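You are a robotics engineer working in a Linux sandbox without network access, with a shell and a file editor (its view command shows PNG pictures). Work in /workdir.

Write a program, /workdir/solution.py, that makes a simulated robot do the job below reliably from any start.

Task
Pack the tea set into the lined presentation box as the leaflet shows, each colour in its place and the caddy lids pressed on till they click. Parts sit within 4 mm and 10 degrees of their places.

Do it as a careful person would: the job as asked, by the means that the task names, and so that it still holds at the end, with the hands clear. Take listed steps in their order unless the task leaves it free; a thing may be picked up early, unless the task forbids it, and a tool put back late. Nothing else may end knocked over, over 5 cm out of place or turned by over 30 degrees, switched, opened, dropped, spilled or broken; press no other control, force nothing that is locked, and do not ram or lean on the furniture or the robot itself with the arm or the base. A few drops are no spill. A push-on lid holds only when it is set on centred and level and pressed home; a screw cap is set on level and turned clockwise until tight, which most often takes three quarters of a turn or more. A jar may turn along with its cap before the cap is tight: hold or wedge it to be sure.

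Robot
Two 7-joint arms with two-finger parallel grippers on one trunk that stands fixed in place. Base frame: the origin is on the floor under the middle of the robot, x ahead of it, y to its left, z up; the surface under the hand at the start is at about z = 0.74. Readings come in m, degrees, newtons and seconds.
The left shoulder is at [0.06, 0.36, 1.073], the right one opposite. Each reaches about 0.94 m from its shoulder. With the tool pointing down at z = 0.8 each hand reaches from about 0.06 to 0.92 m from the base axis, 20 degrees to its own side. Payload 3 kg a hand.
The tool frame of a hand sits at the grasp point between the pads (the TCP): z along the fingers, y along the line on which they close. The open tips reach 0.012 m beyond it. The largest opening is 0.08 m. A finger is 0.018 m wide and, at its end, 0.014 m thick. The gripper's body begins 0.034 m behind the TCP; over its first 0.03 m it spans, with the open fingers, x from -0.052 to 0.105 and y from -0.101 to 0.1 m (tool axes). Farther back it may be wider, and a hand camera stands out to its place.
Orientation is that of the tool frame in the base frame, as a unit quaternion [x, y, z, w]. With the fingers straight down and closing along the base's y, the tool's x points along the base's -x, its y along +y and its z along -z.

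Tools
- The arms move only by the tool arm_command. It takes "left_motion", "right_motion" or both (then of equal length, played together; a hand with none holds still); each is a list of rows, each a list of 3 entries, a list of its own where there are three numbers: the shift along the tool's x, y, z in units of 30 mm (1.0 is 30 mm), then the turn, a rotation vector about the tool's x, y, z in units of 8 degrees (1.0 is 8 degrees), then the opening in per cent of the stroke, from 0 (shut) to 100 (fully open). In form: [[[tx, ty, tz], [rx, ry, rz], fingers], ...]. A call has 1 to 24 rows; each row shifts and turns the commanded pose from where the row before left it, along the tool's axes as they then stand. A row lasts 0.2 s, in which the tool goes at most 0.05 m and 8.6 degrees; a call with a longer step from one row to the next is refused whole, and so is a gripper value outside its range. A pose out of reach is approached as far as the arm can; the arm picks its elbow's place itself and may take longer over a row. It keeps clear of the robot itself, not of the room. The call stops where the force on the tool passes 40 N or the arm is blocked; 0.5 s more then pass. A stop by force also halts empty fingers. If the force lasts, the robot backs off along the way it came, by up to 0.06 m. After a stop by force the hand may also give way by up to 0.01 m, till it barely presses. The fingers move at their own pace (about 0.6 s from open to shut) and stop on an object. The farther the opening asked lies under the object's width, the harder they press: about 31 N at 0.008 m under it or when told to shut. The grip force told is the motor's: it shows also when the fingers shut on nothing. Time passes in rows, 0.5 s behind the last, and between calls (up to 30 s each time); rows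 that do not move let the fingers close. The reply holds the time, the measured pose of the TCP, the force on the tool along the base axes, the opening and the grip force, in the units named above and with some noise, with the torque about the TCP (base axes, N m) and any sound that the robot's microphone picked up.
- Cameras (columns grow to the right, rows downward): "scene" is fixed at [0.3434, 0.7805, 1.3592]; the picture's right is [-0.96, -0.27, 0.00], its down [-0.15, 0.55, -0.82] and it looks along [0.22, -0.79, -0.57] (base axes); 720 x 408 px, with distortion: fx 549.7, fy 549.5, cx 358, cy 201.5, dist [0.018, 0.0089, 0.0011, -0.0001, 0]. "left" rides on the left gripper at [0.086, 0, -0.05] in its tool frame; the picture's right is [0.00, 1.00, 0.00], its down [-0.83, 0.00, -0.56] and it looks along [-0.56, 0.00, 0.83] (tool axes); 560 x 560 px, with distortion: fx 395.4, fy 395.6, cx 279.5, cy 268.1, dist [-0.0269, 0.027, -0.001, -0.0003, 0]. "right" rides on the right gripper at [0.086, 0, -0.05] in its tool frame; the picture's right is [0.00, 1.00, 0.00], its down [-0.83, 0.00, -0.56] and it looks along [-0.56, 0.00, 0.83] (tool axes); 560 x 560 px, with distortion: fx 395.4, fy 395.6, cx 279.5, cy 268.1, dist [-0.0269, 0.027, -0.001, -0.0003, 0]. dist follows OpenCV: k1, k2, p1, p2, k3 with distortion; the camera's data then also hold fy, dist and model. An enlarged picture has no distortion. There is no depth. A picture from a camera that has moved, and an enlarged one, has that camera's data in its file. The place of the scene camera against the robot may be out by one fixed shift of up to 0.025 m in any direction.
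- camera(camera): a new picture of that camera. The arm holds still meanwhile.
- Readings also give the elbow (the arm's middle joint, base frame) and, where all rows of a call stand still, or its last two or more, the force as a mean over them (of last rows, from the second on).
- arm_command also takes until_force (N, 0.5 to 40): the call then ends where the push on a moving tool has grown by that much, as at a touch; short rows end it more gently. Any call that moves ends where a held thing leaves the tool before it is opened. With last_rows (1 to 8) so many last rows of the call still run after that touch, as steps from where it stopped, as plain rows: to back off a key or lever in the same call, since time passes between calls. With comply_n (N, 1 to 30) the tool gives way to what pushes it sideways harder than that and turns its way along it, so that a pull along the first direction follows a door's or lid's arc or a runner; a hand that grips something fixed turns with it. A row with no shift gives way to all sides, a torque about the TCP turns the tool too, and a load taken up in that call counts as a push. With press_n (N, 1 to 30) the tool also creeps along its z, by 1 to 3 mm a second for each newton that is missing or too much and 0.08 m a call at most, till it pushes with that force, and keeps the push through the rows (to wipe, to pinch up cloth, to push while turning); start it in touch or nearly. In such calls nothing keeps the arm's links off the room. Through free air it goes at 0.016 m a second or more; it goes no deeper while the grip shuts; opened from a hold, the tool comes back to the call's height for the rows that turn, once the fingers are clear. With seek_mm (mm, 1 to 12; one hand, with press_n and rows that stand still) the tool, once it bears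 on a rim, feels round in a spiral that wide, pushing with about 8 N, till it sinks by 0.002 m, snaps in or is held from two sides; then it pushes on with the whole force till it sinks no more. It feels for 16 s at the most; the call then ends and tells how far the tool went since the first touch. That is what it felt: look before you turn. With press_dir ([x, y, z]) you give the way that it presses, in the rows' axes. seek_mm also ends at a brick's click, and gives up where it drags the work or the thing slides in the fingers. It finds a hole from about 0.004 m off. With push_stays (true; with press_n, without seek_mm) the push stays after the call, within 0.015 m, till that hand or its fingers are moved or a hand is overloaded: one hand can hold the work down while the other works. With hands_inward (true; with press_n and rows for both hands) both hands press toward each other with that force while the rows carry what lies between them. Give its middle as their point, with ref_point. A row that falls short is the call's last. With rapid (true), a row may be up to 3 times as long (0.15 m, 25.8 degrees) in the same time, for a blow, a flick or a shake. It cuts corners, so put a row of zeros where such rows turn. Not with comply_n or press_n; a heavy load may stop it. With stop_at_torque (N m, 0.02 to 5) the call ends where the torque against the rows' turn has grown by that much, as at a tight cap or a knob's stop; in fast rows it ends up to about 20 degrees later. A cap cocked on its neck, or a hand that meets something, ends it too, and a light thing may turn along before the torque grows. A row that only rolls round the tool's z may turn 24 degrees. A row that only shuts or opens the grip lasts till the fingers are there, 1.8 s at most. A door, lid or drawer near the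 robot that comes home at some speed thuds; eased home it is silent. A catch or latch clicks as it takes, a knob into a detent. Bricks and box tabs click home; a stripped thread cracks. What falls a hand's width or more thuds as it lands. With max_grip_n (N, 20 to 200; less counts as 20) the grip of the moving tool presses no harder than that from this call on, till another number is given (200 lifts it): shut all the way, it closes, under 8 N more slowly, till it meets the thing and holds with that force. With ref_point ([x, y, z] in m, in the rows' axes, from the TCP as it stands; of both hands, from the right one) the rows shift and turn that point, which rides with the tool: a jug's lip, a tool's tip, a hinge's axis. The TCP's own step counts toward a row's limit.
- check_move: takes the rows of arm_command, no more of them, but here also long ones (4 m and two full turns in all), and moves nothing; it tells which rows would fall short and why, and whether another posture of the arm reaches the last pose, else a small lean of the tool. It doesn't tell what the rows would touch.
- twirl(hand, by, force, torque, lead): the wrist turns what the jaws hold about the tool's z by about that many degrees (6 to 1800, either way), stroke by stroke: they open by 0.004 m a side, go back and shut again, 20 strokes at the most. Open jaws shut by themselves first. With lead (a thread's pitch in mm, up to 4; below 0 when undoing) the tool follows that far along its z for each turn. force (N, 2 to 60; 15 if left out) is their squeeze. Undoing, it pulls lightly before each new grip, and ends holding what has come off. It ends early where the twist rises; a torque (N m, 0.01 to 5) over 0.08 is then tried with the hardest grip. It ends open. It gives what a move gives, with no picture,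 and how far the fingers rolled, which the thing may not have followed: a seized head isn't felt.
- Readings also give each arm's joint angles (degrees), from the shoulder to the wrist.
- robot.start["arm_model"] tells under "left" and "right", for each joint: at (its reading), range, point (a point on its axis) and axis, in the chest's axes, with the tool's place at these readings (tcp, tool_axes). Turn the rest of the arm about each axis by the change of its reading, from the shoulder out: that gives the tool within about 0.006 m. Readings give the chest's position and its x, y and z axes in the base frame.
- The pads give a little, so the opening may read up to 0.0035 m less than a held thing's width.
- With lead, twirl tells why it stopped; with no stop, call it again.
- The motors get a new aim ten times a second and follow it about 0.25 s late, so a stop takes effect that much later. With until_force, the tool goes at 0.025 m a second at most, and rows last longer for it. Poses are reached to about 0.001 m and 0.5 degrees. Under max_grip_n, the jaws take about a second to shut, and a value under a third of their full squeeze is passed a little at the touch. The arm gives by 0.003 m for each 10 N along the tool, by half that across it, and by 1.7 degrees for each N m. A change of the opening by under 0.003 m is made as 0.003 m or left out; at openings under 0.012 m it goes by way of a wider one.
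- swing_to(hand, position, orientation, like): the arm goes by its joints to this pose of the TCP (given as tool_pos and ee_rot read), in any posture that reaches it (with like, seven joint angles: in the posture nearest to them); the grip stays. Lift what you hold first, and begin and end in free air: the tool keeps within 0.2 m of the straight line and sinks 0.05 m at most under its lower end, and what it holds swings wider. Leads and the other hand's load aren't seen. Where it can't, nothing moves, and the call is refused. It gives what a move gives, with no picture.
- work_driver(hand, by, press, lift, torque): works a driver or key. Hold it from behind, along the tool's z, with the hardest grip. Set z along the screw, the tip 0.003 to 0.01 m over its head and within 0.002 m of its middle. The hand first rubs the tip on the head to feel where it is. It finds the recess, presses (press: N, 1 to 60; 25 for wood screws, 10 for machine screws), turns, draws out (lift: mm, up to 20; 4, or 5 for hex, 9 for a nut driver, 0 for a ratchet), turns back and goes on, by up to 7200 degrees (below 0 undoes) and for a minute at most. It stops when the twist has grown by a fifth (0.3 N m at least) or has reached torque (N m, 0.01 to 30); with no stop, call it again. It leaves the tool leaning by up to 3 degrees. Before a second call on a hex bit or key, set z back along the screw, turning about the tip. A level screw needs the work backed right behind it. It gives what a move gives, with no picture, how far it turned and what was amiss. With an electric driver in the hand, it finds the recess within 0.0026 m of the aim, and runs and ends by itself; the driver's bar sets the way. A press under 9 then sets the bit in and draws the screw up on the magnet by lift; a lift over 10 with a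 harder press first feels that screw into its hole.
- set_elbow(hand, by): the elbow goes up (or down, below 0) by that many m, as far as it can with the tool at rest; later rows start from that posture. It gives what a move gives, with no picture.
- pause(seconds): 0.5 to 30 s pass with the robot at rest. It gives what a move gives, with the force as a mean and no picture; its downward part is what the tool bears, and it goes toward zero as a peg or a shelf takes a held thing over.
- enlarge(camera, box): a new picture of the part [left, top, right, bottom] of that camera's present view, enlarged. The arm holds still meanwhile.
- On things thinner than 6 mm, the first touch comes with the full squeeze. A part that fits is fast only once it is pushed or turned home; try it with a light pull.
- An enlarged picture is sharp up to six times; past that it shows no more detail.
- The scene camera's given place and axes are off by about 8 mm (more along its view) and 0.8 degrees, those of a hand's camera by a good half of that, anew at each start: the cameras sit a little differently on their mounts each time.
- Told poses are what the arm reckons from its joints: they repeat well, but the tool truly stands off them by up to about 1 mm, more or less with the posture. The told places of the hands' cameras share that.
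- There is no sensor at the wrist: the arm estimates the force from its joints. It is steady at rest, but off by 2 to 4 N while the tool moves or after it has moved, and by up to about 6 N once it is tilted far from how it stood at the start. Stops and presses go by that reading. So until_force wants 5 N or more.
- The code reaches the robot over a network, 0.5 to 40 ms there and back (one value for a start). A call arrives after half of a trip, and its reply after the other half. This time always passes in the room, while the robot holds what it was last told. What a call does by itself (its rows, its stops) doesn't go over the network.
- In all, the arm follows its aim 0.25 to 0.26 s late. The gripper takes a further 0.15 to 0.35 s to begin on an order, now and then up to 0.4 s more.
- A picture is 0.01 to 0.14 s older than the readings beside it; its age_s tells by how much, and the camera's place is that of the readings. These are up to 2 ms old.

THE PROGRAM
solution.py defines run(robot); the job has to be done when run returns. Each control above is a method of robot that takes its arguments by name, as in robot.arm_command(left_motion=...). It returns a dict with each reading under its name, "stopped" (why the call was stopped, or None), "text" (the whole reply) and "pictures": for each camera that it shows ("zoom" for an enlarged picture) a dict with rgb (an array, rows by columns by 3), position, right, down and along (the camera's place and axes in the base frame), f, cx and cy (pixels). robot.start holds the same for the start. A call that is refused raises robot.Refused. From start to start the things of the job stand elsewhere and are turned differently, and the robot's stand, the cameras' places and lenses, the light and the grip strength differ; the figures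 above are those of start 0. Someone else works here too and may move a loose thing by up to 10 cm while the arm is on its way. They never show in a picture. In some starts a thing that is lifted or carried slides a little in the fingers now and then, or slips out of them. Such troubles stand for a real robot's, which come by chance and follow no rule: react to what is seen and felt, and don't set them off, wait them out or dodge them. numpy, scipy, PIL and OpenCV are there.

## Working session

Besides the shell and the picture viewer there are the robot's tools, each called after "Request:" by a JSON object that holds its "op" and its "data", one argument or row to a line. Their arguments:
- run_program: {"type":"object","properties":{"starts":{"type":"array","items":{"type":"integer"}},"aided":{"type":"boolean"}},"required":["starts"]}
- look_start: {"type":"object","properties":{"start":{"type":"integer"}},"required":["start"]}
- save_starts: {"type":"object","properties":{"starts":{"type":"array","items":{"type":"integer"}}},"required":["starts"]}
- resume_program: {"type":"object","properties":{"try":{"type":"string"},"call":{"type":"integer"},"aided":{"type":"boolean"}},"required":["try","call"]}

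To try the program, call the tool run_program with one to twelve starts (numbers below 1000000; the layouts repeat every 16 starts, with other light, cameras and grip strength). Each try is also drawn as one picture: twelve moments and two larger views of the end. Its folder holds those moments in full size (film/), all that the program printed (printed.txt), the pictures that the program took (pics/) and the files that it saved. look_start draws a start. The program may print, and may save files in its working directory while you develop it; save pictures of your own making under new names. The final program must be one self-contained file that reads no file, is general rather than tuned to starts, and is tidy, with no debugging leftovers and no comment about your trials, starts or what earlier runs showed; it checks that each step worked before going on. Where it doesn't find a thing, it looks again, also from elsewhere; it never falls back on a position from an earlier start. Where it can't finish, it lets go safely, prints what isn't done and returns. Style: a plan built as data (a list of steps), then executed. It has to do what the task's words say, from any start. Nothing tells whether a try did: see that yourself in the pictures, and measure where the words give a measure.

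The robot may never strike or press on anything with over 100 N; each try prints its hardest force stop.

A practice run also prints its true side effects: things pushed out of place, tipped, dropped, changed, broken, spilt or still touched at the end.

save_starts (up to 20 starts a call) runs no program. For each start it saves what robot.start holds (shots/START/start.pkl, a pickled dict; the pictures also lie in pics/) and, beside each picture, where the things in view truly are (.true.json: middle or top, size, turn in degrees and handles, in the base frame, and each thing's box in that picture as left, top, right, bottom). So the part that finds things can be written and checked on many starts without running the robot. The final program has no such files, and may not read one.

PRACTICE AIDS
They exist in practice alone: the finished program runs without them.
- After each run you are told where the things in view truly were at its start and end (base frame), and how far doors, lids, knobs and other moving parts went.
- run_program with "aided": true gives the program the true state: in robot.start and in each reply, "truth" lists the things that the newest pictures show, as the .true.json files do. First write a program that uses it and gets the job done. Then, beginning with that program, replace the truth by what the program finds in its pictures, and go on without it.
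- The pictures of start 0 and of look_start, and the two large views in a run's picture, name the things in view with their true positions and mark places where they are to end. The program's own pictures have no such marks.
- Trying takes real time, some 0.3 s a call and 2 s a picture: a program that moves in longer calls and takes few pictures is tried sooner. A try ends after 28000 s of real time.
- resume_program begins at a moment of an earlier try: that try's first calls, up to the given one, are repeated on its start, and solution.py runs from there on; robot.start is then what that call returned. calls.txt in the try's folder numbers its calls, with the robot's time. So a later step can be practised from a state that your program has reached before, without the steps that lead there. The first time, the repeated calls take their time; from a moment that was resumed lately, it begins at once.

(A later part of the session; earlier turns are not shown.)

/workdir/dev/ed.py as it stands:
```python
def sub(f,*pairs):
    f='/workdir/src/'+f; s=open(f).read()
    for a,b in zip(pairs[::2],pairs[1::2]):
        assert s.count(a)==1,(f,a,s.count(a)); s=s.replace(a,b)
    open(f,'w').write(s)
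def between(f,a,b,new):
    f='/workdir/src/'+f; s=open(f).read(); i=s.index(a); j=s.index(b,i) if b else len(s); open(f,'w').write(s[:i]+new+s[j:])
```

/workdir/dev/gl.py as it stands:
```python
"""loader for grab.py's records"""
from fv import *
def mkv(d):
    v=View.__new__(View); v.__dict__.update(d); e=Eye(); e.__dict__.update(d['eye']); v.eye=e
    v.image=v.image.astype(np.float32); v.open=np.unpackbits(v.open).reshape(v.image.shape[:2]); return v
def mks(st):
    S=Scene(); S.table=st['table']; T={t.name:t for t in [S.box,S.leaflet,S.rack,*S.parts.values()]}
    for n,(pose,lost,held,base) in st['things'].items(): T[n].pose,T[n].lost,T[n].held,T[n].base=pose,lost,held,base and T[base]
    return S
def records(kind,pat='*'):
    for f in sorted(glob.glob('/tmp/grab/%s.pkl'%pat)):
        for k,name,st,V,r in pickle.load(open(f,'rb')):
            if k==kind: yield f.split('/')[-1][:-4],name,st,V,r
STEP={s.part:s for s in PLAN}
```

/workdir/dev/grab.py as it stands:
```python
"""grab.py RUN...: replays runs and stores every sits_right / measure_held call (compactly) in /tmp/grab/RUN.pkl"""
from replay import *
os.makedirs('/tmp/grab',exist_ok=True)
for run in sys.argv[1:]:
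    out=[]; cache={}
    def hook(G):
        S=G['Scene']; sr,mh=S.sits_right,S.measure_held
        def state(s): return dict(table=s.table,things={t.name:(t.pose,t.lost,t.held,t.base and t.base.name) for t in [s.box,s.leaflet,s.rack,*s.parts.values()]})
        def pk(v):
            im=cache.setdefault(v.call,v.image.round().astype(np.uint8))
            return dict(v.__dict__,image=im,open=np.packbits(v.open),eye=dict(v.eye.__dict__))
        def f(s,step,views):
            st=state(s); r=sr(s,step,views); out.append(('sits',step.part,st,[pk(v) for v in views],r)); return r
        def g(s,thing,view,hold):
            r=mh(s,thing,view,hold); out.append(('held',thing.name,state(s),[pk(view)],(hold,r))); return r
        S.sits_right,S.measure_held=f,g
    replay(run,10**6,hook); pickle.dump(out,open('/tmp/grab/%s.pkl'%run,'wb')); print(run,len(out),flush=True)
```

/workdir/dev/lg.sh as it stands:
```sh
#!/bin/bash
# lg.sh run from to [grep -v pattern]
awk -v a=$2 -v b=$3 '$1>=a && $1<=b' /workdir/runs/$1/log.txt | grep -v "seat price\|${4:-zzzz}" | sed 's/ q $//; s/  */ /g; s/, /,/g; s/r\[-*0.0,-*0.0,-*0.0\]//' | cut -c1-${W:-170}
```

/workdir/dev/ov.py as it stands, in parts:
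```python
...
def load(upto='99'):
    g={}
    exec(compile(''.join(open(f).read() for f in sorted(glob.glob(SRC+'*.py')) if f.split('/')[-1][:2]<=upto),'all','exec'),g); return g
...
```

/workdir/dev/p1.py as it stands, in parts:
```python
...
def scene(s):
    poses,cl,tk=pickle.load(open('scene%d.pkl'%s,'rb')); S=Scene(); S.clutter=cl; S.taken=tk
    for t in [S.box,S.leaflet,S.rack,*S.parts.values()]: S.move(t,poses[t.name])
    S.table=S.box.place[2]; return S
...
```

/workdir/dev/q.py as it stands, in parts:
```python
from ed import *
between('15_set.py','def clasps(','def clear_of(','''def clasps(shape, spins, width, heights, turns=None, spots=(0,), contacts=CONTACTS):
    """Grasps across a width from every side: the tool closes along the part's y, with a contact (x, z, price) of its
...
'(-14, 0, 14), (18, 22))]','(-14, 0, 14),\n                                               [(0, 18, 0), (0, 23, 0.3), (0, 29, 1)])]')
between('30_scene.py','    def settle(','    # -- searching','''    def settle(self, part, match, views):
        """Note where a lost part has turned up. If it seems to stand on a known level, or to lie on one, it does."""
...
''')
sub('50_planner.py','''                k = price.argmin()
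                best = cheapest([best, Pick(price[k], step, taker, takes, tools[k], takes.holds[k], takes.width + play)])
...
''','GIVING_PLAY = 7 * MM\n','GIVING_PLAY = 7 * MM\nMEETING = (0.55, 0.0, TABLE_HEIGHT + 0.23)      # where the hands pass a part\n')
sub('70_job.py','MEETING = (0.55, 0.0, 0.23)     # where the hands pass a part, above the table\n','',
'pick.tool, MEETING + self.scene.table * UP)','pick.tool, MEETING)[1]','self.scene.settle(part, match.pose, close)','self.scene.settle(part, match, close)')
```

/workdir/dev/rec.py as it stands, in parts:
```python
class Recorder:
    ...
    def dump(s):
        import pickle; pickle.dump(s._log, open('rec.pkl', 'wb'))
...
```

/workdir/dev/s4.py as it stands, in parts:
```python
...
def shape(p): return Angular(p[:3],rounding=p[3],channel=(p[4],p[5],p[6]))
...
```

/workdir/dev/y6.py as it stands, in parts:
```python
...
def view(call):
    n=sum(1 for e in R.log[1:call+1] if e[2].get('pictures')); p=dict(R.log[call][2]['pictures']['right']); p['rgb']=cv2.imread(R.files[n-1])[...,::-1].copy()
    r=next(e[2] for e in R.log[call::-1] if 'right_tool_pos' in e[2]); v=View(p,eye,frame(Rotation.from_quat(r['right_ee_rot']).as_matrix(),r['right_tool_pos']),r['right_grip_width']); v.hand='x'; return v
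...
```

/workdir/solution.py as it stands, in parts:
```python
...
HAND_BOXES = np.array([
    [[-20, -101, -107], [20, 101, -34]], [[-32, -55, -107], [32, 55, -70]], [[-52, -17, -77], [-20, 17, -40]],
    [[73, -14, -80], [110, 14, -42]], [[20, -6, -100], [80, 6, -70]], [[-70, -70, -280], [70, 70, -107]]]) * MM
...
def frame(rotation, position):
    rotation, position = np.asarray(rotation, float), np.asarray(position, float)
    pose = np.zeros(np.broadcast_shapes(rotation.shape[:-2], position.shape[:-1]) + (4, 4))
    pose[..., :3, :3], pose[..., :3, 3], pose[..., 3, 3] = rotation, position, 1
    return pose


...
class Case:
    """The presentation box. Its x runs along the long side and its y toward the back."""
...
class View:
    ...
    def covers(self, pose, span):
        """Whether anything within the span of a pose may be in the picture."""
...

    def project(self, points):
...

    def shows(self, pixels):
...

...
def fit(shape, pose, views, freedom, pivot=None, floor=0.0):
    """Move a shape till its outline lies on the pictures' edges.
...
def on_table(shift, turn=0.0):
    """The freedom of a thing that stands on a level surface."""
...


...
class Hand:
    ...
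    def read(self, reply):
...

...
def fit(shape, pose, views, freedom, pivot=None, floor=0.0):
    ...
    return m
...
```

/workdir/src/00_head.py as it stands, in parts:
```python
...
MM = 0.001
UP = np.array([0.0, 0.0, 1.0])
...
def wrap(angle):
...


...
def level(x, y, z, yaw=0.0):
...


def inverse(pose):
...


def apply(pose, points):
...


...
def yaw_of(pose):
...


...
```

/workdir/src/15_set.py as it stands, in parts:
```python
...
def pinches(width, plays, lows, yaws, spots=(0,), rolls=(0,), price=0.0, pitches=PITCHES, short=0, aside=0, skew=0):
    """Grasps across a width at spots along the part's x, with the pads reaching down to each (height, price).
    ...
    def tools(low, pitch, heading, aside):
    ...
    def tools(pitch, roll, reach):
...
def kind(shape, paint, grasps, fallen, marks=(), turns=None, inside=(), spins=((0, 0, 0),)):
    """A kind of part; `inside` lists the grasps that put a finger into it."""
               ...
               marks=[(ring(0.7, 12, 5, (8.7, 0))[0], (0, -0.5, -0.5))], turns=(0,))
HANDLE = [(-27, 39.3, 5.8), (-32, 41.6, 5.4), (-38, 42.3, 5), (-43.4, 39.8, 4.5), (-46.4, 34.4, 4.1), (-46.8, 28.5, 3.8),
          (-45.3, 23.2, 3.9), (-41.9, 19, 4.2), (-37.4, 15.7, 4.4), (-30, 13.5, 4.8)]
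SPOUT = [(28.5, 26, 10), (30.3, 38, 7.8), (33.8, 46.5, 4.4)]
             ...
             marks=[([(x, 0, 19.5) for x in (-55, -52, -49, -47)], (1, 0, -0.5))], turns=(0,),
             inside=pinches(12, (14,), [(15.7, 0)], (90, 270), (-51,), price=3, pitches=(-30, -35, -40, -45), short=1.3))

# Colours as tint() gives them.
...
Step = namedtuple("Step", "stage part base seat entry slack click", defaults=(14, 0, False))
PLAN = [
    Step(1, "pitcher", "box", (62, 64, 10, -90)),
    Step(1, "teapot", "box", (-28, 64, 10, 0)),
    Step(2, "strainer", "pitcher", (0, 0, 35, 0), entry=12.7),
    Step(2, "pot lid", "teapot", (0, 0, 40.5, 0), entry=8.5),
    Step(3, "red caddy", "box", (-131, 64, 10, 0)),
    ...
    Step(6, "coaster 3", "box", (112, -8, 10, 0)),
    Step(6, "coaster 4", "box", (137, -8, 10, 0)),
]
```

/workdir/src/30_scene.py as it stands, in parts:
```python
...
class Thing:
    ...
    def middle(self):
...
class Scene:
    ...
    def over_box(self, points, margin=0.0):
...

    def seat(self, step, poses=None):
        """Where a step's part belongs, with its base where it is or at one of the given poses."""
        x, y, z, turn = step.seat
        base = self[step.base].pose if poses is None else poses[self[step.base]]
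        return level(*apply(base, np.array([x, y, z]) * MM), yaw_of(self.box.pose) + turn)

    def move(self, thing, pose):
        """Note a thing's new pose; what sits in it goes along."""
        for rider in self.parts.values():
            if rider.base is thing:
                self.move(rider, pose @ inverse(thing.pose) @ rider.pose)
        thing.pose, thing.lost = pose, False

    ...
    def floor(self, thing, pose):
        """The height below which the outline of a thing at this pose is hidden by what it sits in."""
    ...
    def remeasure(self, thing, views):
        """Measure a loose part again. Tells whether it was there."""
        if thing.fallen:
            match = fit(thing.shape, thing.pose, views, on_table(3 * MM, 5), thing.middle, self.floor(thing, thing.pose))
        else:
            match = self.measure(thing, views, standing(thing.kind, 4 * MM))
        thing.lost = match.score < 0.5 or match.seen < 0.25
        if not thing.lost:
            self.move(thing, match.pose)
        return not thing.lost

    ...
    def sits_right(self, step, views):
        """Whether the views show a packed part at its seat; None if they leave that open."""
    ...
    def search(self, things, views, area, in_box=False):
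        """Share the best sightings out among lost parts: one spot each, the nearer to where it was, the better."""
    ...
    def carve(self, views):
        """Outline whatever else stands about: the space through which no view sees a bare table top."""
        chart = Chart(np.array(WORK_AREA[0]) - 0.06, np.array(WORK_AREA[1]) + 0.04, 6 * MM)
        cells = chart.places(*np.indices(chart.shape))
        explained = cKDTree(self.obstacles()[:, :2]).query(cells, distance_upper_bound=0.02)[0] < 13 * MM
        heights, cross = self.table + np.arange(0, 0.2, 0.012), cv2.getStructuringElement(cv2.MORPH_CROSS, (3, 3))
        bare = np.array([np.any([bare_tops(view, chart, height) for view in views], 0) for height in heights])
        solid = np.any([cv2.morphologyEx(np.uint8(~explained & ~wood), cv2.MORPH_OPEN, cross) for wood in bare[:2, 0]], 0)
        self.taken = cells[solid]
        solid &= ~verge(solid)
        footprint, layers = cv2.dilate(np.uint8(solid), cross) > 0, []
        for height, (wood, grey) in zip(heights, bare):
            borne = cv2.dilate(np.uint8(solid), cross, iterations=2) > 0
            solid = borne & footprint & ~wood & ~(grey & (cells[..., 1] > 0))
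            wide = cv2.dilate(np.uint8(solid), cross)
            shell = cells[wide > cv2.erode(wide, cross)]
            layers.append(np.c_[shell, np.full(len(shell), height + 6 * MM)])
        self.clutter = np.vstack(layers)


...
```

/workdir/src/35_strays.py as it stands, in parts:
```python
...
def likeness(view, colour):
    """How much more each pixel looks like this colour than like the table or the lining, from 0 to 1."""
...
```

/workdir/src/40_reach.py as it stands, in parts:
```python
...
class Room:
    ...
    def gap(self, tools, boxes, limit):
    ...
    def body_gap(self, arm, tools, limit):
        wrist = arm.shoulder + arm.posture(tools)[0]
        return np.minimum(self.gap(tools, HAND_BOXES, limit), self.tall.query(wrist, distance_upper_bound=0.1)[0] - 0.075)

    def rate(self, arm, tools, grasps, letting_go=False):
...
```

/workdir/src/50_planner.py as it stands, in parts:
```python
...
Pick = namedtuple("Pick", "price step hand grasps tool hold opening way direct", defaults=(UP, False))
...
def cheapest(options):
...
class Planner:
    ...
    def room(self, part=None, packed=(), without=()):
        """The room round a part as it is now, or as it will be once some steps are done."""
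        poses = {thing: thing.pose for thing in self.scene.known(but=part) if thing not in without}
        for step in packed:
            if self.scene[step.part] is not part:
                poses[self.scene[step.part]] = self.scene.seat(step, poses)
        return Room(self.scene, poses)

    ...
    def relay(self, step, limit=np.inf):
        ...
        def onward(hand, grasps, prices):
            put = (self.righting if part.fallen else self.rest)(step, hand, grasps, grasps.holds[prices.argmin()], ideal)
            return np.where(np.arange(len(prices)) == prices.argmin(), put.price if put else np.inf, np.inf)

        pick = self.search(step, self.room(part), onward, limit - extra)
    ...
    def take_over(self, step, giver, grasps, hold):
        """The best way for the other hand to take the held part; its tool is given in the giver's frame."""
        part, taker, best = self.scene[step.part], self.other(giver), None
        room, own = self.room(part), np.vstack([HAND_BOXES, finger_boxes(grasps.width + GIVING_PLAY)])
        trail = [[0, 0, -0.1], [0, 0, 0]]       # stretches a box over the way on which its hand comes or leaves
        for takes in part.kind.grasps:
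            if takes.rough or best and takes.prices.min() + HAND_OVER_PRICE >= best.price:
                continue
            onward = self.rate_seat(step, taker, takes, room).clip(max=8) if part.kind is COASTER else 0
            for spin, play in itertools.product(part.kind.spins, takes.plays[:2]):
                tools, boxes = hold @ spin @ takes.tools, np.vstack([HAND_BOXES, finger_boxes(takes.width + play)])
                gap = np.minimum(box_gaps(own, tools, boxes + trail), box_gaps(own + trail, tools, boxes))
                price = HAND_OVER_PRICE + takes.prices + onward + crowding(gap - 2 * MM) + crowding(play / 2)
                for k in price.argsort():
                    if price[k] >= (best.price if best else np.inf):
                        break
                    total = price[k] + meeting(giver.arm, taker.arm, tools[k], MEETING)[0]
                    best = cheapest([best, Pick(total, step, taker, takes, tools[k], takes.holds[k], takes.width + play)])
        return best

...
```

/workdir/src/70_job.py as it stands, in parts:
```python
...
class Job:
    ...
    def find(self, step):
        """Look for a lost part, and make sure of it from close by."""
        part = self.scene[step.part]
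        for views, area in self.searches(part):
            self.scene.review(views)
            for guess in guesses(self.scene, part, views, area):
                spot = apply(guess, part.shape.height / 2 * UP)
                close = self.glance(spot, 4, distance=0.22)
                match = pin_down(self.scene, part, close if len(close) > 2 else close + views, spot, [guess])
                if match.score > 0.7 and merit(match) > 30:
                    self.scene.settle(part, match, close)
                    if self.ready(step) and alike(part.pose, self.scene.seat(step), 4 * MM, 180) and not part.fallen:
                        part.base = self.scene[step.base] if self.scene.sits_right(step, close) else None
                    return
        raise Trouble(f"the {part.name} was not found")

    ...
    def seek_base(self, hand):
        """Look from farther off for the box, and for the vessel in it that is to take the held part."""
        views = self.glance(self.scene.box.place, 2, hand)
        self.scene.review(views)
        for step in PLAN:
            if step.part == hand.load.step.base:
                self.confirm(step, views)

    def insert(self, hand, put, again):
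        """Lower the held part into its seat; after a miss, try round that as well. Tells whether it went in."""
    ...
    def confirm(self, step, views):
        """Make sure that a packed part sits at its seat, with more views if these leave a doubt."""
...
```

View /workdir/dev/a.png

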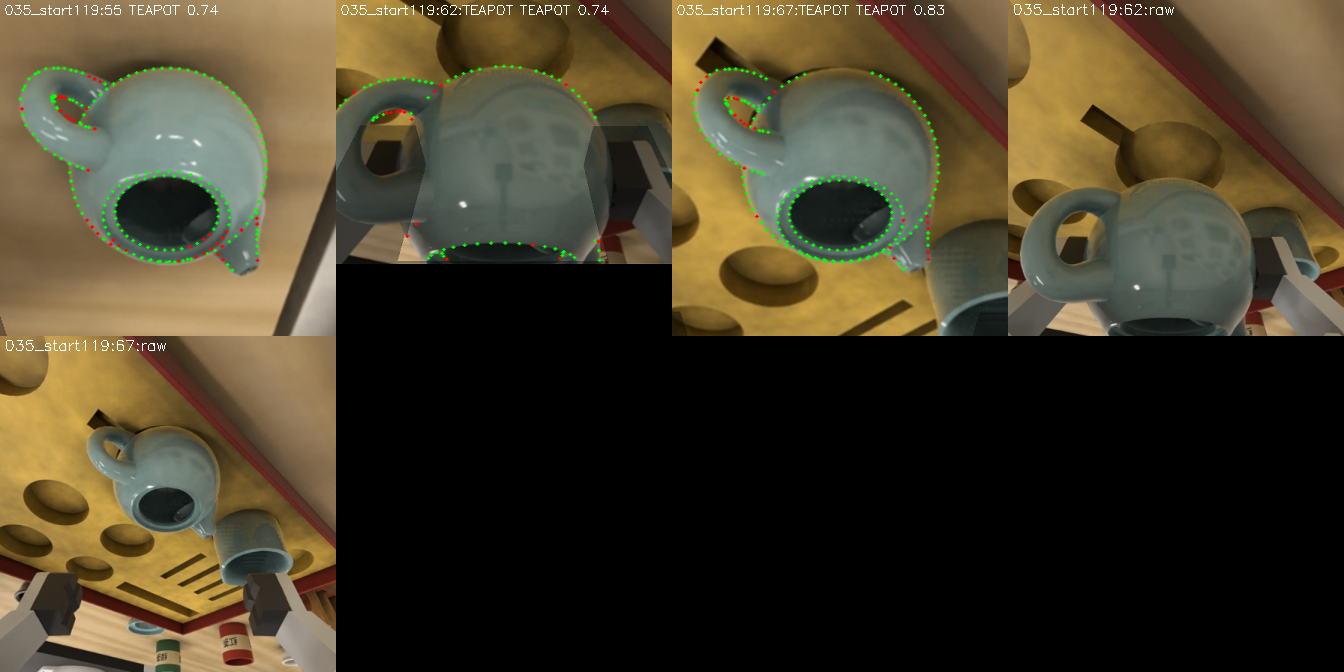

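View /workdir/start0/pics/000_scene.png

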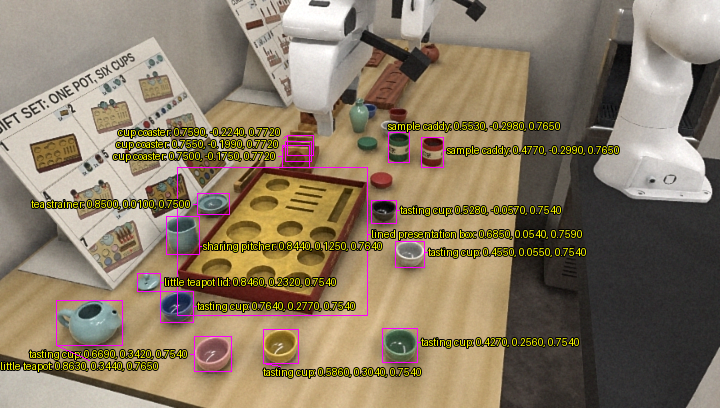

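```bash
cd /workdir; ls start0/pics shots/0 shots/0/pics 2>/dev/null | head -30
```

```text
shots/0:
pics
start.pkl

shots/0/pics:
000_left.json
000_left.png
000_left.true.json
000_right.json
000_right.png
000_right.true.json
000_scene.json
000_scene.png
000_scene.true.json

start0/pics:
000_left.json
000_left.png
000_right.json
000_right.png
000_scene.json
000_scene.png
```

```bash
cd /workdir && python3 - <<'E'
import sys; sys.path.insert(0,'dev')
from ed import *
between('30_scene.py','    def seat(self, step, poses=None):','    def move(self, thing, pose):','''    def seat(self, step):
        """Where a step's part belongs. A loose cover makes up for half of what its vessel stands off its own seat."""
        base, offset = self[step.base], np.array(step.seat[:3]) * MM
        place = apply(base.pose if base is self.box else self.seat(STEP_OF[step.base]), offset)
        if base.base:
            place += (1 if step.click else 0.5) * (apply(base.pose, offset) - place)
        return level(*place, yaw_of(self.box.pose) + step.seat[3])

''')
sub('15_set.py','''    Step(6, "coaster 4", "box", (137, -8, 10, 0)),
]
''','''    Step(6, "coaster 4", "box", (137, -8, 10, 0)),
]
STEP_OF = {step.part: step for step in PLAN}
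''')
sub('50_planner.py','self.scene.seat(step, poses)','self.scene.seat(step)')
sub('70_job.py','''        for step in PLAN:
            if step.part == hand.load.step.base:
                self.confirm(step, views)
''','''        if hand.load.step.base in STEP_OF:
            self.confirm(STEP_OF[hand.load.step.base], views)
''')
E
grep -n "seat(" src/*.py | grep -v "def \|planner.seat\|rate_seat" | cut -c1-150; cd dev; export OMP_NUM_THREADS=1 OPENBLAS_NUM_THREADS=1; (python3 grab.py 035_start11{2,3,4,5,6,7} >/dev/null 2>&1 & python3 grab.py 035_start{118,119,120,121,122,123} >/dev/null 2>&1; wait); ls /tmp/grab | wc -l
```

```text
src/30_scene.py:91:        place = apply(base.pose if base is self.box else self.seat(STEP_OF[step.base]), offset)
src/30_scene.py:201:        part, seat = self[step.part], self.seat(step)
src/50_planner.py:35:                poses[self.scene[step.part]] = self.scene.seat(step)
src/50_planner.py:41:        return self.scene.seat(step) @ level(0, 0, 0, np.resize(turns, len(drops))), drops
src/50_planner.py:118:        as_held = yaw_of(hand.tool @ hold) - yaw_of(self.scene.seat(step))
src/50_planner.py:198:        put = (self.seat(step, hand, grasps, hold) if self.scene[step.part].kind is COASTER
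src/70_job.py:93:                    if self.ready(step) and alike(part.pose, self.scene.seat(step), 4 * MM, 180) and not part.fallen:
26
```

```bash
cd /workdir/dev; export OMP_NUM_THREADS=1 OPENBLAS_NUM_THREADS=1; cat > s9.py <<'E'
from gl import *
import collections
T=collections.defaultdict(list)
for run,name,st,V,r in records('sits',sys.argv[1]):
    S=mks(st); V=[mkv(v) for v in V]; step=STEP[name]; seat=S.seat(step); part=S[name]
    if not S.sits_right(step,V): continue
    off=inverse(seat)@part.pose; m=apply(off,part.shape.height/2*UP)
    T[name if name in('pot lid',) else name.split()[-1] if 'coaster' not in name else 'coaster',len(V)>1].append((*m[:2]*1e3,np.hypot(*m[:2])*1e3,off[2,3]*1e3,min((abs(wrap(yaw_of(off)-t)) for t in part.kind.turns or ()),default=0)))
pickle.dump(dict(T),open(sys.argv[2],'wb'))
E
python3 s9.py '032*' /tmp/t1.pkl & python3 s9.py '035*' /tmp/t2.pkl; wait; python3 - <<'E'
import pickle,numpy as np
a,b=(pickle.load(open('/tmp/t%d.pkl'%k,'rb')) for k in (1,2))
for k in sorted(a):
    v=np.array(a[k]+b.get(k,[])); print('%-18s'%str(k),len(v),'mean',v[:,:2].mean(0).round(1),'r',np.percentile(v[:,2],[50,90,100]).round(1),'zmax %.1f'%v[:,3].max(),'turn',np.percentile(v[:,4],[50,90,100]).round(1))
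E
```

```text
('caddy', False)   48 mean [-0.1  0.2] r [0.7 1.  1.2] zmax 0.0 turn [0. 0. 0.]
('coaster', False) 95 mean [-0.1  0. ] r [0.5 0.9 1.2] zmax 1.5 turn [0.1 0.4 0.6]
('coaster', True)  97 mean [-0.2  0.1] r [0.6 1.  2.6] zmax 0.0 turn [0.2 0.4 0.9]
('cup', False)     144 mean [-0.   0.1] r [0.8 1.1 1.5] zmax 0.0 turn [0. 0. 0.]
('cup', True)      144 mean [0.1 0.1] r [0.8 1.3 2.2] zmax 0.0 turn [0. 0. 0.]
('lid', False)     96 mean [-0.1  0.2] r [1.  2.1 3.3] zmax 2.5 turn [0. 0. 0.]
('lid', True)      49 mean [-0.2  0.3] r [1.  2.2 2.9] zmax 0.3 turn [0. 0. 0.]
('pitcher', False) 24 mean [-0.5  0.2] r [0.7 1.6 2.1] zmax 0.0 turn [0.9 1.5 2.1]
('pitcher', True)  4 mean [-0.4  0.3] r [0.5 0.7 0.8] zmax 0.0 turn [0.6 1.7 2.1]
('pot lid', False) 23 mean [0.1 0.5] r [1.1 2.2 3.1] zmax 1.4 turn [1.  2.5 4.5]
('pot lid', True)  24 mean [-0.   0.4] r [0.9 1.9 2.9] zmax 0.0 turn [ 2.4  9.6 14.4]
('scoop', False)   23 mean [ 0.2 -0.2] r [0.6 1.2 1.5] zmax 0.0 turn [0.1 0.3 0.5]
('scoop', True)    23 mean [ 0.4 -0.1] r [0.6 1.3 1.5] zmax 0.0 turn [0.2 0.4 0.5]
('strainer', False) 24 mean [-0.1  0.6] r [1.  1.7 2. ] zmax 1.3 turn [0. 0. 0.]
('strainer', True) 24 mean [0.2 1. ] r [1.3 2.  2.9] zmax 0.0 turn [0. 0. 0.]
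('teapot', False)  24 mean [0.2 0.3] r [1.  1.6 2.4] zmax 1.7 turn [0.5 0.8 2.6]
```

```bash
cd /workdir; W=150 dev/lg.sh 035_start116 345 406 "fit BOX\|fit COASTER" | sed 's/ q \[.*//' | tail -n 62
```

```text
 363 714.8 r feel n12 z 62.8 err [0.7,-0.5,2.7] 0.3deg w 6.4 F [-2.8,-0.2,5.4]
 364 716.4 r move n1 z 62.9 err [0.1,-0.1,0.1] 0.2deg w 8.6 F [-1.3,0.2,1.4]
 365 718.5 r move n8 z 130.6 err [-0.7,0.7,-2.3] 0.0deg w 8.6 F [-1.0,1.3,0.7]
 366 718.5 == CHOOSE scoop right direct price 10.3 [0.852,-0.191,0.765] [86.0,21.0,0.0] open 30.0 1.1s
 367 723.7 r move n15 z 96.3 err [0.0,0.5,0.9] 0.3deg w 29.4 F [-0.6,1.1,0.7]
 368 723.7 fit SCOOP pic [368] score 0.91 seen 1.00 d[-1.2,0.1,0.0] r[0.0,0.0,-0.1]
 368 723.7 final scoop right direct price 9.6 [0.852,-0.19,0.765] [86.0,21.0,0.0] open 30.0 0.6s
 369 726.8 r feel n10 z 51.5 err [0.3,0.4,0.1] 0.4deg w 29.4 F [-0.9,0.5,2.2]
 370 729.4 r feel n10 z 25.9 err [1.0,-0.2,0.5] 0.4deg w 29.4 F [0.5,1.4,2.5]
 371 730.5 r move n1 z 24.4 err [0.2,0.1,-1.5] 0.0deg w 15.0 F [0.5,1.4,2.8]
 372 732.0 r move n5 z 54.9 err [-1.2,0.6,0.5] 0.0deg w 15.0 F [-0.2,0.8,1.2]
 373 732.8 TEXT right hand out of reach,approached as far as the arm can: row 1
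 374 736.5 r move n15 z 77.1 err [0.2,-0.2,0.5] 0.3deg w 15.0 F [-0.1,0.5,2.8]
 375 736.5 fit SCOOP pic [375] score 0.88 seen 0.48 held d[-0.3,-0.4,-0.4] r[-0.2,0.2,-0.6]
 375 736.5 fit held of 8 d[-0.1,-0.1,0.3] r[0.0,-0.2,0.6]
 375 736.5 seat None
 375 736.5 seat None
 375 736.5 !! TROUBLE the scoop did not go in
 376 738.5 r move n6 z 120.2 err [0.4,0.3,0.2] 0.0deg w 15.0 F [-0.3,1.7,2.6]
 376 738.5 >> set_aside
 377 738.5 fit SCOOP pic [377] score 0.89 seen 0.46 held d[0.0,-0.4,0.0] r[-0.0,-0.1,-0.1]
 377 738.5 fit held of 8 d[-0.0,0.3,0.0] r[0.0,0.1,0.1]
 379 745.3 r move n27 z 73.5 err [-0.2,-0.2,-0.5] 0.3deg w 15.0 F [-1.1,1.1,-0.1]
 380 747.4 r feel n8 z 37.6 err [0.4,-0.0,-0.4] 0.3deg w 15.0 F [0.1,1.2,1.6]
 381 749.6 r feel n9 STOP z 24.4 err [0.1,0.8,5.4] 0.5deg w 15.0 F [-1.3,-0.3,1.5]
 382 750.8 r move n1 z 24.4 err [0.0,0.0,0.0] 0.0deg w 28.2 F [-1.4,-0.6,1.2]
 383 752.9 r move n8 z 94.2 err [-0.2,-0.2,-0.2] 0.0deg w 28.2 F [-1.8,1.0,-1.6]
 383 752.9 == CHOOSE scoop right direct price 2.2 [0.42,0.0,0.763] [230.0,-0.0,0.0] open 30.0 0.1s
 384 754.4 TEXT right hand out of reach,approached as far as the arm can: row 1
 385 756.0 r move n5 z 93.1 err [0.7,-0.7,0.1] 0.3deg w 31.0 F [-0.9,-0.1,0.4]
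 386 756.0 fit SCOOP pic [386] score 0.94 seen 1.00 d[0.8,0.5,0.0] r[0.0,0.0,-0.7]
 386 756.0 final scoop right direct price 1.7 [0.42,0.001,0.763] [229.0,-0.0,0.0] open 30.0 0.2s
 387 758.6 r feel n10 z 49.2 err [-0.4,0.5,0.2] 0.3deg w 31.0 F [-0.6,1.6,1.8]
 388 761.1 r feel n10 z 23.4 err [-0.1,-0.5,0.4] 0.5deg w 31.0 F [0.8,0.3,2.5]
 389 762.3 r move n1 z 23.3 err [0.0,0.0,-0.1] 0.0deg w 15.0 F [0.8,0.4,2.5]
 390 763.8 r move n5 z 53.3 err [-0.3,0.4,0.0] 0.0deg w 15.0 F [1.1,1.1,1.2]
 392 770.0 r move n26 z 76.5 err [-0.2,-0.6,1.0] 0.3deg w 15.0 F [-0.2,0.6,1.0]
 393 770.0 fit SCOOP pic [393] score 0.85 seen 0.69 held d[0.4,-0.3,-0.4] r[0.0,0.3,0.0]
 393 770.0 fit held of 8 d[0.5,0.3,0.4] r[-0.0,-0.3,-0.0]
 394 772.3 r feel n6 z 52.6 err [-0.6,0.2,-0.5] 0.2deg w 15.0 F [-1.1,1.5,1.6]
 395 774.6 r feel n9 z 37.4 err [0.3,0.4,-0.2] 0.2deg w 15.0 F [-0.2,-0.1,2.5]
 396 776.0 r move n1 z 37.4 err [0.0,0.0,0.0] 0.4deg w 22.1 F [-1.1,-0.3,1.9]
 397 778.1 r move n8 z 106.9 err [-0.4,-0.5,-0.5] 0.0deg w 22.1 F [-0.7,-0.3,0.9]
 398 778.1 fit SCOOP pic [398] score 0.97 seen 1.00 d[0.2,0.1,0.0] r[0.0,0.0,-0.1]
 398 778.1 >> inspect
 399 781.8 r move n15 z 339.2 err [0.5,-0.9,-0.8] 0.4deg w 22.1 F [-0.8,0.4,1.1]
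 400 785.1 l move n14 z 243.1 err [0.6,0.1,-0.1] 0.3deg w 80.0 F [0.2,-0.3,0.5]
 402 788.3 l move n13 z 242.8 err [-0.2,-0.0,-0.4] 0.3deg w 80.0 F [0.8,0.0,-0.3]
 404 791.9 l move n15 z 243.4 err [0.0,0.5,0.3] 0.5deg w 80.0 F [2.1,0.6,1.6]
 405 791.9 STOCK 0s table 0.74 lost [] box [0.6784,0.0483,0.7399]
 405 791.9 fit STRAINER pic [401,403,405] score 0.87 seen 3.00 d[-0.2,1.5,0.0] 
 405 791.9 fit STRAINER pic [401,403,405] score 0.94 seen 3.00 d[-0.7,-0.0,-0.3] r[-1.0,-0.0,-0.0]
 405 791.9 fit STRAINER pic [401,403,405] score 0.93 seen 3.00 d[-0.7,-0.1,-4.2] r[-1.0,-0.0,0.0]
 405 791.9 fit STRAINER pic [401,403,405] score 0.93 seen 3.00 d[-0.8,-0.2,-8.1] r[-1.1,-0.0,0.0]
 405 791.9 fit POT_LID pic [401,403,405] score 0.72 seen 3.00 d[0.6,1.2,0.0] r[0.0,0.0,0.6]
 405 791.9 fit POT_LID pic [401,403,405] score 0.78 seen 3.00 d[1.7,-0.5,-0.4] r[0.3,-1.8,2.4]
 405 791.9 fit POT_LID pic [401,403,405] score 0.71 seen 3.00 d[0.9,0.2,0.9] r[4.8,2.8,-0.5]
 405 791.9 fit POT_LID pic [401,403,405] score 0.74 seen 3.00 d[1.1,-0.6,-1.6] r[9.0,-7.1,-0.7]
 405 791.9 fit CADDY_LID pic [401,403,405] score 0.61 seen 2.60 d[1.8,1.9,0.0] 
 405 791.9 fit CADDY_LID pic [401,403,405] score 0.62 seen 2.54 d[1.5,1.3,-2.1] r[-2.2,0.8,0.0]
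 405 791.9 fit CADDY_LID pic [401,403,405] score 0.61 seen 2.48 d[4.2,2.2,2.0] r[-2.7,-1.1,-0.0]
 405 791.9 fit CADDY_LID pic [401,403,405] score 0.62 seen 2.49 d[3.1,2.2,0.4] r[-0.0,-1.3,-0.0]
```

```bash
cd /workdir; sed -n '/^class Angular/,$p' src/10_shapes.py | sed -n '20,75p'; cat src/35_strays.py; awk 'length>120 {print FILENAME": "FNR": "length}' src/*.py; python3 -m pyflakes --version 2>/dev/null; python3 -m pycodestyle --version 2>/dev/null
```

```text
        self.plan = joined([oblong(0, 0, *np.array(size) * MM, 3 * MM)] + [inlay[1:] for inlay in self.inlays[1:4]])
        for side in (-1, 1) if disc else ():
            points = ring(disc * MM, side * high[0], 40)[0][:, ::-1] + high[2] / 2 * UP
            self.inlays.append((np.array([side, 0, 0]), *loop(points)))

    def outline(self, eye):
        curves = [(points, along) for face, points, along in self.inlays if face @ unit(eye - points[0]) > 0.15]
        for faces, points, along in self.edges:
            ray, out = unit(eye - points[0]), faces.sum(0)
            if (faces @ ray).max() > 0.03:
                side = unit(np.cross(along[0], ray))
                side = unit(out) if (faces @ ray).min() > 0.03 else side * np.sign(side @ out)
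                curves.append((points + self.rounding * side, along))
        return joined(curves)


class Case:
    """The presentation box. Its x runs along the long side and its y toward the back."""
    LINING, FLOOR = 24 * MM, 10 * MM
    HOLES = [(-131, 64, 23.9), (-28, 64, 30.4), (62, 64, 26.9), (131, 64, 23.9)] + [
        (x, y, 23.1) for y in (-12, -74) for x in (-128, -64, 0)]
    SLOTS = [(x, -8, 8.45, 55.9) for x in (62, 87, 112, 137)] + [(98, -78, 118, 18.9)]

    def __init__(self):
        self.half, self.height, self.span = np.array([168, 111]) * MM, 38 * MM, 202 * MM
        self.plan = joined([ring(r * MM, self.LINING, 36, (x * MM, y * MM)) for x, y, r in self.HOLES]
                           + [oblong(*np.array(slot) * MM, self.LINING, 5 * MM) for slot in self.SLOTS])
        walls = block_skin(np.r_[-self.half, 0], np.r_[self.half, self.height])
        walls = walls[(np.abs(walls[:, :2]) == self.half).any(1)]
        inner = walls[walls[:, 2] > self.LINING] * np.r_[1 - 3 * MM / self.half, 1]
        lining = block_skin(np.r_[-self.half, self.LINING], np.r_[self.half, self.LINING], 6 * MM)
        self.skin = np.vstack([walls, inner, np.unique(lining, axis=0)])
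        self.inlay = joined([self.plan, oblong(0, 0, *(2 * self.half - 6 * MM), self.LINING, 6 * MM)])
        self.brim = oblong(0, 0, *(2 * self.half), 37.6 * MM, 8 * MM)

    def outline(self, eye):
        points = self.inlay[0]
        at_wall = points + (eye - points) * (self.height - self.LINING) / (eye[2] - self.LINING)
        clear = (np.abs(at_wall[:, :2]) < self.half - 4 * MM).all(1)
        beyond = (np.cross(self.brim[1], UP) * unit(eye - self.brim[0])).sum(1) < -0.05
        return joined([sifted(self.inlay, clear), sifted(self.brim, beyond)])


class Board:
    """The leaflet on its stand. Its origin is the middle of its lower edge and it leans back along x."""

    def __init__(self):
        foot, rise = np.array([0, 210, 5]) * MM, 300 * MM * turn_matrix([0, 28, 0])[:, 2]
        ends = [foot * [1, -1, 1], foot, foot + rise, foot * [1, -1, 1] + rise]
        self.height, self.span = ends[2][2], 0.3
        self.edges = joined(line(ends[k - 1], ends[k], 12 * MM) for k in range(4))
        self.plan = line(ends[0], ends[1], 3 * MM)
        face = np.linspace(np.linspace(ends[0], ends[1], 61), np.linspace(ends[3], ends[2], 61), 61).reshape(-1, 3)
        sides = [face[np.abs(face[:, 1]) == 210 * MM] * [1, 1, share] for share in np.linspace(0.03, 0.95, 14)]
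        self.skin = np.vstack([face, *sides])

# ---------------------------------------------------------------------------
# Finding a part that has been moved or has fallen, however it lies
# ---------------------------------------------------------------------------

LINING_TINT = (-0.1, 0.04, 0.4)


def likeness(view, colour):
    """How much more each pixel looks like this colour than like the table or the lining, from 0 to 1."""
    hue = np.log((view.image + 8) / (view.eye.wood + 8)) @ OPPONENT
    own, wood, lining = (np.exp(-(((hue - other) / [0.8, 0.1 + 0.3 * abs(other[1]), 0.14]) ** 2).sum(2))
                         for other in (colour, (0, 0, 0), LINING_TINT))
    return np.float32(view.open * own / (own + 3 * (wood + lining) + 0.15))


class Lookout:
    """A blurred piece of a view, which tells for many places at once how well a shape would fit there."""
    PIXEL, REACH, HALF = 2 * MM, 28, 80

    def __init__(self, view, places, colour):
        self.view, self.centre = view, view.project(places.mean(0))
        self.zoom = np.linalg.norm(view.origin - places.mean(0)) / view.lens[0, 0] / self.PIXEL
        field = edge_directions(view.image) * view.open
        warp = np.c_[self.zoom * np.eye(2), self.HALF - self.zoom * self.centre]
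        layers = [cv2.warpAffine(cv2.GaussianBlur(np.float32(layer), (0, 0), 0.75 / self.zoom), warp,
                                 (2 * self.HALF + 1,) * 2) for layer in (field.real, field.imag, likeness(view, colour))]
        self.windows = np.lib.stride_tricks.sliding_window_view(np.array(layers), (2 * self.REACH + 1,) * 2, (1, 2))
        self.shifts = self.pixels(places, self.REACH)

    def pixels(self, points, limit):
        """Rows and columns of points, counted from `limit` short of the centre."""
        return ((self.view.project(points) - self.centre) * self.zoom + limit).round().clip(0, 2 * limit).astype(int).T[::-1]

    def answer(self, shape, pose, body):
        """The evidence of edges and colour for the shape, once it is shifted from the centre to each place."""
        points, tangents = (column[::2] for column in shape.outline(apply(inverse(pose), self.view.origin)))
        points, tangents = apply(pose, points), tangents @ pose[:3, :3].T
        direction = ((unit(self.view.project(points + 1e-4 * tangents) - self.view.project(points))) @ [1j, 1]) ** 2
        rows, columns = self.pixels(points, self.HALF - self.REACH)
        edges = np.tensordot(np.float32([direction.real, direction.imag]), self.windows[:2, rows, columns], 2)
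        rows, columns = self.pixels(apply(pose, body), self.HALF - self.REACH)
        return (0.2 * self.windows[2, rows, columns].mean(0) - edges / (len(points) + 40))[tuple(self.shifts)]


def tumbles(part, views, spot, ground):
    """Rough poses for a part near a spot: the likeliest few that are upright, on the side and upside down."""
    steps = np.arange(-30, 31, 2.4) * MM
    places = np.stack(np.meshgrid(steps + spot[0], steps + spot[1], np.arange(2, 76, 2.4) * MM + ground), -1).reshape(-1, 3)
    lookouts, centre = [Lookout(view, places, part.colour) for view in views], part.shape.height / 2 * UP
    chance = np.random.default_rng(0)
    body, middle = centre + 0.75 * (chance.choice(part.shape.skin, 24) - centre), places.mean(0)

    def placed(turn):
        answer = sum(lookout.answer(part.shape, frame(turn, middle - turn @ centre), body) for lookout in lookouts)
        answer[places[:, 2] + ((part.shape.hull - centre) @ turn[2]).min() < ground - 4 * MM] = 0
        return answer.max(), frame(turn, places[answer.argmax()] - turn @ centre)

    def likeliest(found, count):
        kept = {}
        for _, pose in sorted(found, key=lambda pair: -pair[0]):
            like = kept.setdefault(lean_of(pose) // 60, [])
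            if len(like) < count and not any(same_pose(part, pose, other) for other in like):
                like.append(pose)
        return sum(kept.values(), [])

    turns = Rotation.random(1200 if part.kind.turns else 250, random_state=0).as_matrix()
    found = likeliest(map(placed, turns), 6)
    found = [placed(turn @ pose[:3, :3]) for pose in found for turn in turn_matrix(chance.normal(size=(24, 3)) * 8)]
    return likeliest(found, 4)


def same_pose(part, pose, other):
    centre, cosines = part.shape.height / 2 * UP, (pose[:3, :3] * other[:3, :3]).sum(0)
    return (np.linalg.norm(apply(pose, centre) - apply(other, centre)) < 6 * MM and cosines[2] > 0.96
            and (cosines[0] > 0.9 or not part.kind.turns))


def patches(scene, part, views, area):
    """Spots that show the part's colour where no known thing does, the clearest and nearest first."""
    chart, heights = Chart(*area, 4 * MM), scene.table + np.arange(10, 65, 12) * MM
    totals, counts = np.zeros((2, len(heights), *chart.shape))
    for view in map(View.copy, views):
        for other in scene.known(but=part):
            if other is scene.leaflet or other.colour == part.colour:
                view.blank(other.skin())
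        view.image = likeness(view, part.colour)
        for total, count, height in zip(totals, counts, heights):
            flat, seen = (cv2.GaussianBlur(np.float32(layer), (0, 0), 3) for layer in view.flatten(chart, height))
            total += seen * np.sqrt(flat / (seen + 0.1))
            count += seen
    places, worth = chart.places(*np.indices(chart.shape)), (totals / (counts + 0.5)).max(0)
    worth[worth < 0.2] = -np.inf
    if part.pose is not None:
        worth -= np.linalg.norm(places - part.middle[:2], axis=2) + 0.3 * (cKDTree(scene.taken).query(places)[0] < 12 * MM)
    while np.isfinite(worth.max()):
        spot = places.reshape(-1, 2)[worth.argmax()]
        yield np.r_[spot, scene.table + 0.025]
        worth[np.linalg.norm(places - spot, axis=2) < 0.033] = -np.inf


def pin_down(scene, part, views, spot, hints=()):
    """The pose near a spot at which the part explains most of the edges that no known thing does."""
    views = sorted((view for view in views if view.covers(frame(np.eye(3), spot), 0) and view.shows(view.project(spot))),
                   key=lambda view: np.linalg.norm(view.origin - spot))[:4]
    if len(views) < 2:
        return Match(None)
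    views, centre = [view.copy() for view in views], part.shape.height / 2 * UP
    for view, other in itertools.product(views, scene.known(but=part)):
        if other is not scene.rack and view.covers(other.pose, other.shape.span):
            view.strike(other.shape, other.pose, scene.floor(other, other.pose))
    matches = [Match(None)]
    for pose in [*hints, *tumbles(part, views, spot, scene.table + scene.over_box(spot, -0.03) * Case.FLOOR)]:
        for shift, turn in ((2.5 * MM, 7), (1.5 * MM, 4)):
            middle, axes = apply(pose, centre), pose[:3, :3].T[:3 if part.kind.turns else 2]
            freedom = [*shift * np.eye(3, 6), *np.c_[0 * axes, np.radians(turn) * axes]]
            match = fit(part.shape, pose, views, freedom, middle, scene.over_box(middle) * (scene.table + Case.LINING))
            pose = match.pose
        sunk = apply(pose, part.shape.hull)[:, 2].min() < scene.table + scene.over_box(middle, -0.01) * Case.FLOOR - 4 * MM
        clutter = part.pose is not None and cKDTree(scene.taken).query(middle[:2])[0] < 6 * MM
        if not (sunk or clutter or match.seen < 0.9 or scene.mistaken(part, pose, views)):
            matches.append(match)
    return max(matches, key=merit)


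def merit(match):
    return (match.score - 0.55) * match.count


def guesses(scene, part, views, area):
    """Poses at which the views seem to show a lost part: standing, or else lying anyhow."""
    spots = patches(scene, part, views, area)
    for in_box in (False, True):
        yield from (pose for _, pose in scene.search([part], views, area, in_box))
    for count in (3, 6, 8, 8):
        matches = sorted((pin_down(scene, part, views, spot) for spot in itertools.islice(spots, count)), key=merit)
        yield from (match.pose for match in matches[:-3:-1] if match.score > 0.62)
src/15_set.py: 154: 121
src/15_set.py: 179: 121
src/30_scene.py: 159: 121
src/30_scene.py: 352: 122
src/35_strays.py: 26: 121
src/35_strays.py: 32: 125
src/35_strays.py: 48: 124
src/35_strays.py: 94: 123
src/35_strays.py: 103: 121
src/35_strays.py: 118: 123
src/40_reach.py: 96: 122
src/50_planner.py: 109: 121
src/50_planner.py: 193: 122
```

```bash
cd /workdir && cp -r src src_bak_c14 && python3 - <<'E'
import sys; sys.path.insert(0,'dev')
from ed import *
sub('15_set.py','''HANDLE = [(-27, 39.3, 5.8), (-32, 41.6, 5.4), (-38, 42.3, 5), (-43.4, 39.8, 4.5), (-46.4, 34.4, 4.1), (-46.8, 28.5, 3.8),
          (-45.3, 23.2, 3.9), (-41.9, 19, 4.2), (-37.4, 15.7, 4.4), (-30, 13.5, 4.8)]''','''HANDLE = [(-27, 39.3, 5.8), (-32, 41.6, 5.4), (-38, 42.3, 5), (-43.4, 39.8, 4.5), (-46.4, 34.4, 4.1),
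          (-46.8, 28.5, 3.8), (-45.3, 23.2, 3.9), (-41.9, 19, 4.2), (-37.4, 15.7, 4.4), (-30, 13.5, 4.8)]''',
'''             inside=pinches(12, (14,), [(15.7, 0)], (90, 270), (-51,), price=3, pitches=(-30, -35, -40, -45), short=1.3))''',
'''             inside=pinches(12, (14,), [(15.7, 0)], (90, 270), (-51,), price=3, pitches=(-30, -35, -40, -45),
                            short=1.3))''')
sub('30_scene.py','''            match = fit(thing.shape, thing.pose, views, on_table(3 * MM, 5), thing.middle, self.floor(thing, thing.pose))
''','''            floor = self.floor(thing, thing.pose)
            match = fit(thing.shape, thing.pose, views, on_table(3 * MM, 5), thing.middle, floor)
''','''        solid = np.any([cv2.morphologyEx(np.uint8(~explained & ~wood), cv2.MORPH_OPEN, cross) for wood in bare[:2, 0]], 0)
''','''        unknown = np.uint8(~explained & ~bare[:2, 0])
        solid = np.any([cv2.morphologyEx(layer, cv2.MORPH_OPEN, cross) for layer in unknown], 0)
''')
sub('35_strays.py','''        layers = [cv2.warpAffine(cv2.GaussianBlur(np.float32(layer), (0, 0), 0.75 / self.zoom), warp,
                                 (2 * self.HALF + 1,) * 2) for layer in (field.real, field.imag, likeness(view, colour))]
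''','''        layers = [cv2.GaussianBlur(np.float32(layer), (0, 0), 0.75 / self.zoom)
                  for layer in (field.real, field.imag, likeness(view, colour))]
        layers = [cv2.warpAffine(layer, warp, (2 * self.HALF + 1,) * 2) for layer in layers]
''','''        return ((self.view.project(points) - self.centre) * self.zoom + limit).round().clip(0, 2 * limit).astype(int).T[::-1]
''','''        offsets = (self.view.project(points) - self.centre) * self.zoom
        return (offsets + limit).round().clip(0, 2 * limit).astype(int).T[::-1]
''','''    steps = np.arange(-30, 31, 2.4) * MM
    places = np.stack(np.meshgrid(steps + spot[0], steps + spot[1], np.arange(2, 76, 2.4) * MM + ground), -1).reshape(-1, 3)
''','''    steps, heights = np.arange(-30, 31, 2.4) * MM, np.arange(2, 76, 2.4) * MM + ground
    places = np.stack(np.meshgrid(steps + spot[0], steps + spot[1], heights), -1).reshape(-1, 3)
''','''        worth -= np.linalg.norm(places - part.middle[:2], axis=2) + 0.3 * (cKDTree(scene.taken).query(places)[0] < 12 * MM)
''','''        cluttered = cKDTree(scene.taken).query(places)[0] < 12 * MM
        worth -= np.linalg.norm(places - part.middle[:2], axis=2) + 0.3 * cluttered
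''','''    views = sorted((view for view in views if view.covers(frame(np.eye(3), spot), 0) and view.shows(view.project(spot))),
                   key=lambda view: np.linalg.norm(view.origin - spot))[:4]
''','''    views = [view for view in views if view.covers(level(*spot), 0) and view.shows(view.project(spot))]
    views = sorted(views, key=lambda view: np.linalg.norm(view.origin - spot))[:4]
''','''        sunk = apply(pose, part.shape.hull)[:, 2].min() < scene.table + scene.over_box(middle, -0.01) * Case.FLOOR - 4 * MM
''','''        ground = scene.table + scene.over_box(middle, -0.01) * Case.FLOOR
        sunk = apply(pose, part.shape.hull)[:, 2].min() < ground - 4 * MM
''')
sub('40_reach.py','''        return np.minimum(self.gap(tools, HAND_BOXES, limit), self.tall.query(wrist, distance_upper_bound=0.1)[0] - 0.075)
''','''        wrist_gap = self.tall.query(wrist, distance_upper_bound=0.1)[0] - 0.075
        return np.minimum(self.gap(tools, HAND_BOXES, limit), wrist_gap)
''')
sub('50_planner.py','''            put = (self.righting if part.fallen else self.rest)(step, hand, grasps, grasps.holds[prices.argmin()], ideal)
            return np.where(np.arange(len(prices)) == prices.argmin(), put.price if put else np.inf, np.inf)
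''','''            k = prices.argmin()
            put = (self.righting if part.fallen else self.rest)(step, hand, grasps, grasps.holds[k], ideal)
            return np.where(np.arange(len(prices)) == k, put.price if put else np.inf, np.inf)
''','''                    best = cheapest([best, Pick(total, step, taker, takes, tools[k], takes.holds[k], takes.width + play)])
''','''                    pick = Pick(total, step, taker, takes, tools[k], takes.holds[k], takes.width + play)
                    best = cheapest([best, pick])
''')
E
awk 'length>120 {print FILENAME": "FNR": "length}' src/*.py; dev/build.sh; cat > dev/lint.py <<'E'
import ast,collections,re
src=open('/workdir/solution.py').read(); t=ast.parse(src)
used=collections.Counter(n.id for n in ast.walk(t) if isinstance(n,ast.Name) and isinstance(n.ctx,ast.Load))
attr=collections.Counter(n.attr for n in ast.walk(t) if isinstance(n,ast.Attribute) and isinstance(n.ctx,ast.Load))
for n in ast.walk(t):
    if isinstance(n,(ast.FunctionDef,ast.ClassDef)) and not used[n.name] and not attr[n.name] and not n.name.startswith('__'): print('unused def',n.name)
    if isinstance(n,ast.Name) and isinstance(n.ctx,ast.Store) and not used[n.id] and not attr[n.id] and n.id!='_': print('unused name',n.id,n.lineno)
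    if isinstance(n,ast.Attribute) and isinstance(n.ctx,ast.Store) and not attr[n.attr]: print('unused attr',n.attr,n.lineno)
    if isinstance(n,(ast.Import,ast.ImportFrom)):
        for a in n.names:
            if not used[(a.asname or a.name)]: print('unused import',a.name)
    if isinstance(n,ast.FunctionDef):
        loads={m.id for m in ast.walk(n) if isinstance(m,ast.Name) and isinstance(m.ctx,ast.Load)}
        for a in n.args.args:
            if a.arg not in loads and a.arg not in('self','_'): print('unused arg',n.name,a.arg)
        for m in ast.walk(n):
            if isinstance(m,ast.Name) and isinstance(m.ctx,ast.Store) and m.id not in loads and m.id!='_': print('unused local',n.name,m.id)
for k,l in enumerate(src.split('\n'),1):
    if re.search(r'debug|trial|TODO|\bopen\(|earlier run|start \d|truth',l,re.I): print('word',k,l.strip()[:110])
E
python3 dev/lint.py
```

```text
2392 solution.py
unused local patches total
unused local patches count
unused local patches total
unused local patches count
unused def run
unused arg outline eye
unused local set_aside part
word 716 """Total evidence of an edge for each column of trial offsets, which may be out by the blur."""
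word 774 trials = amounts[:, None] + steps
word 775 amounts, span = trials[:, (support * (1 - 0.04 * (trials ** 2).sum(0))).argmax()], span / 2
```

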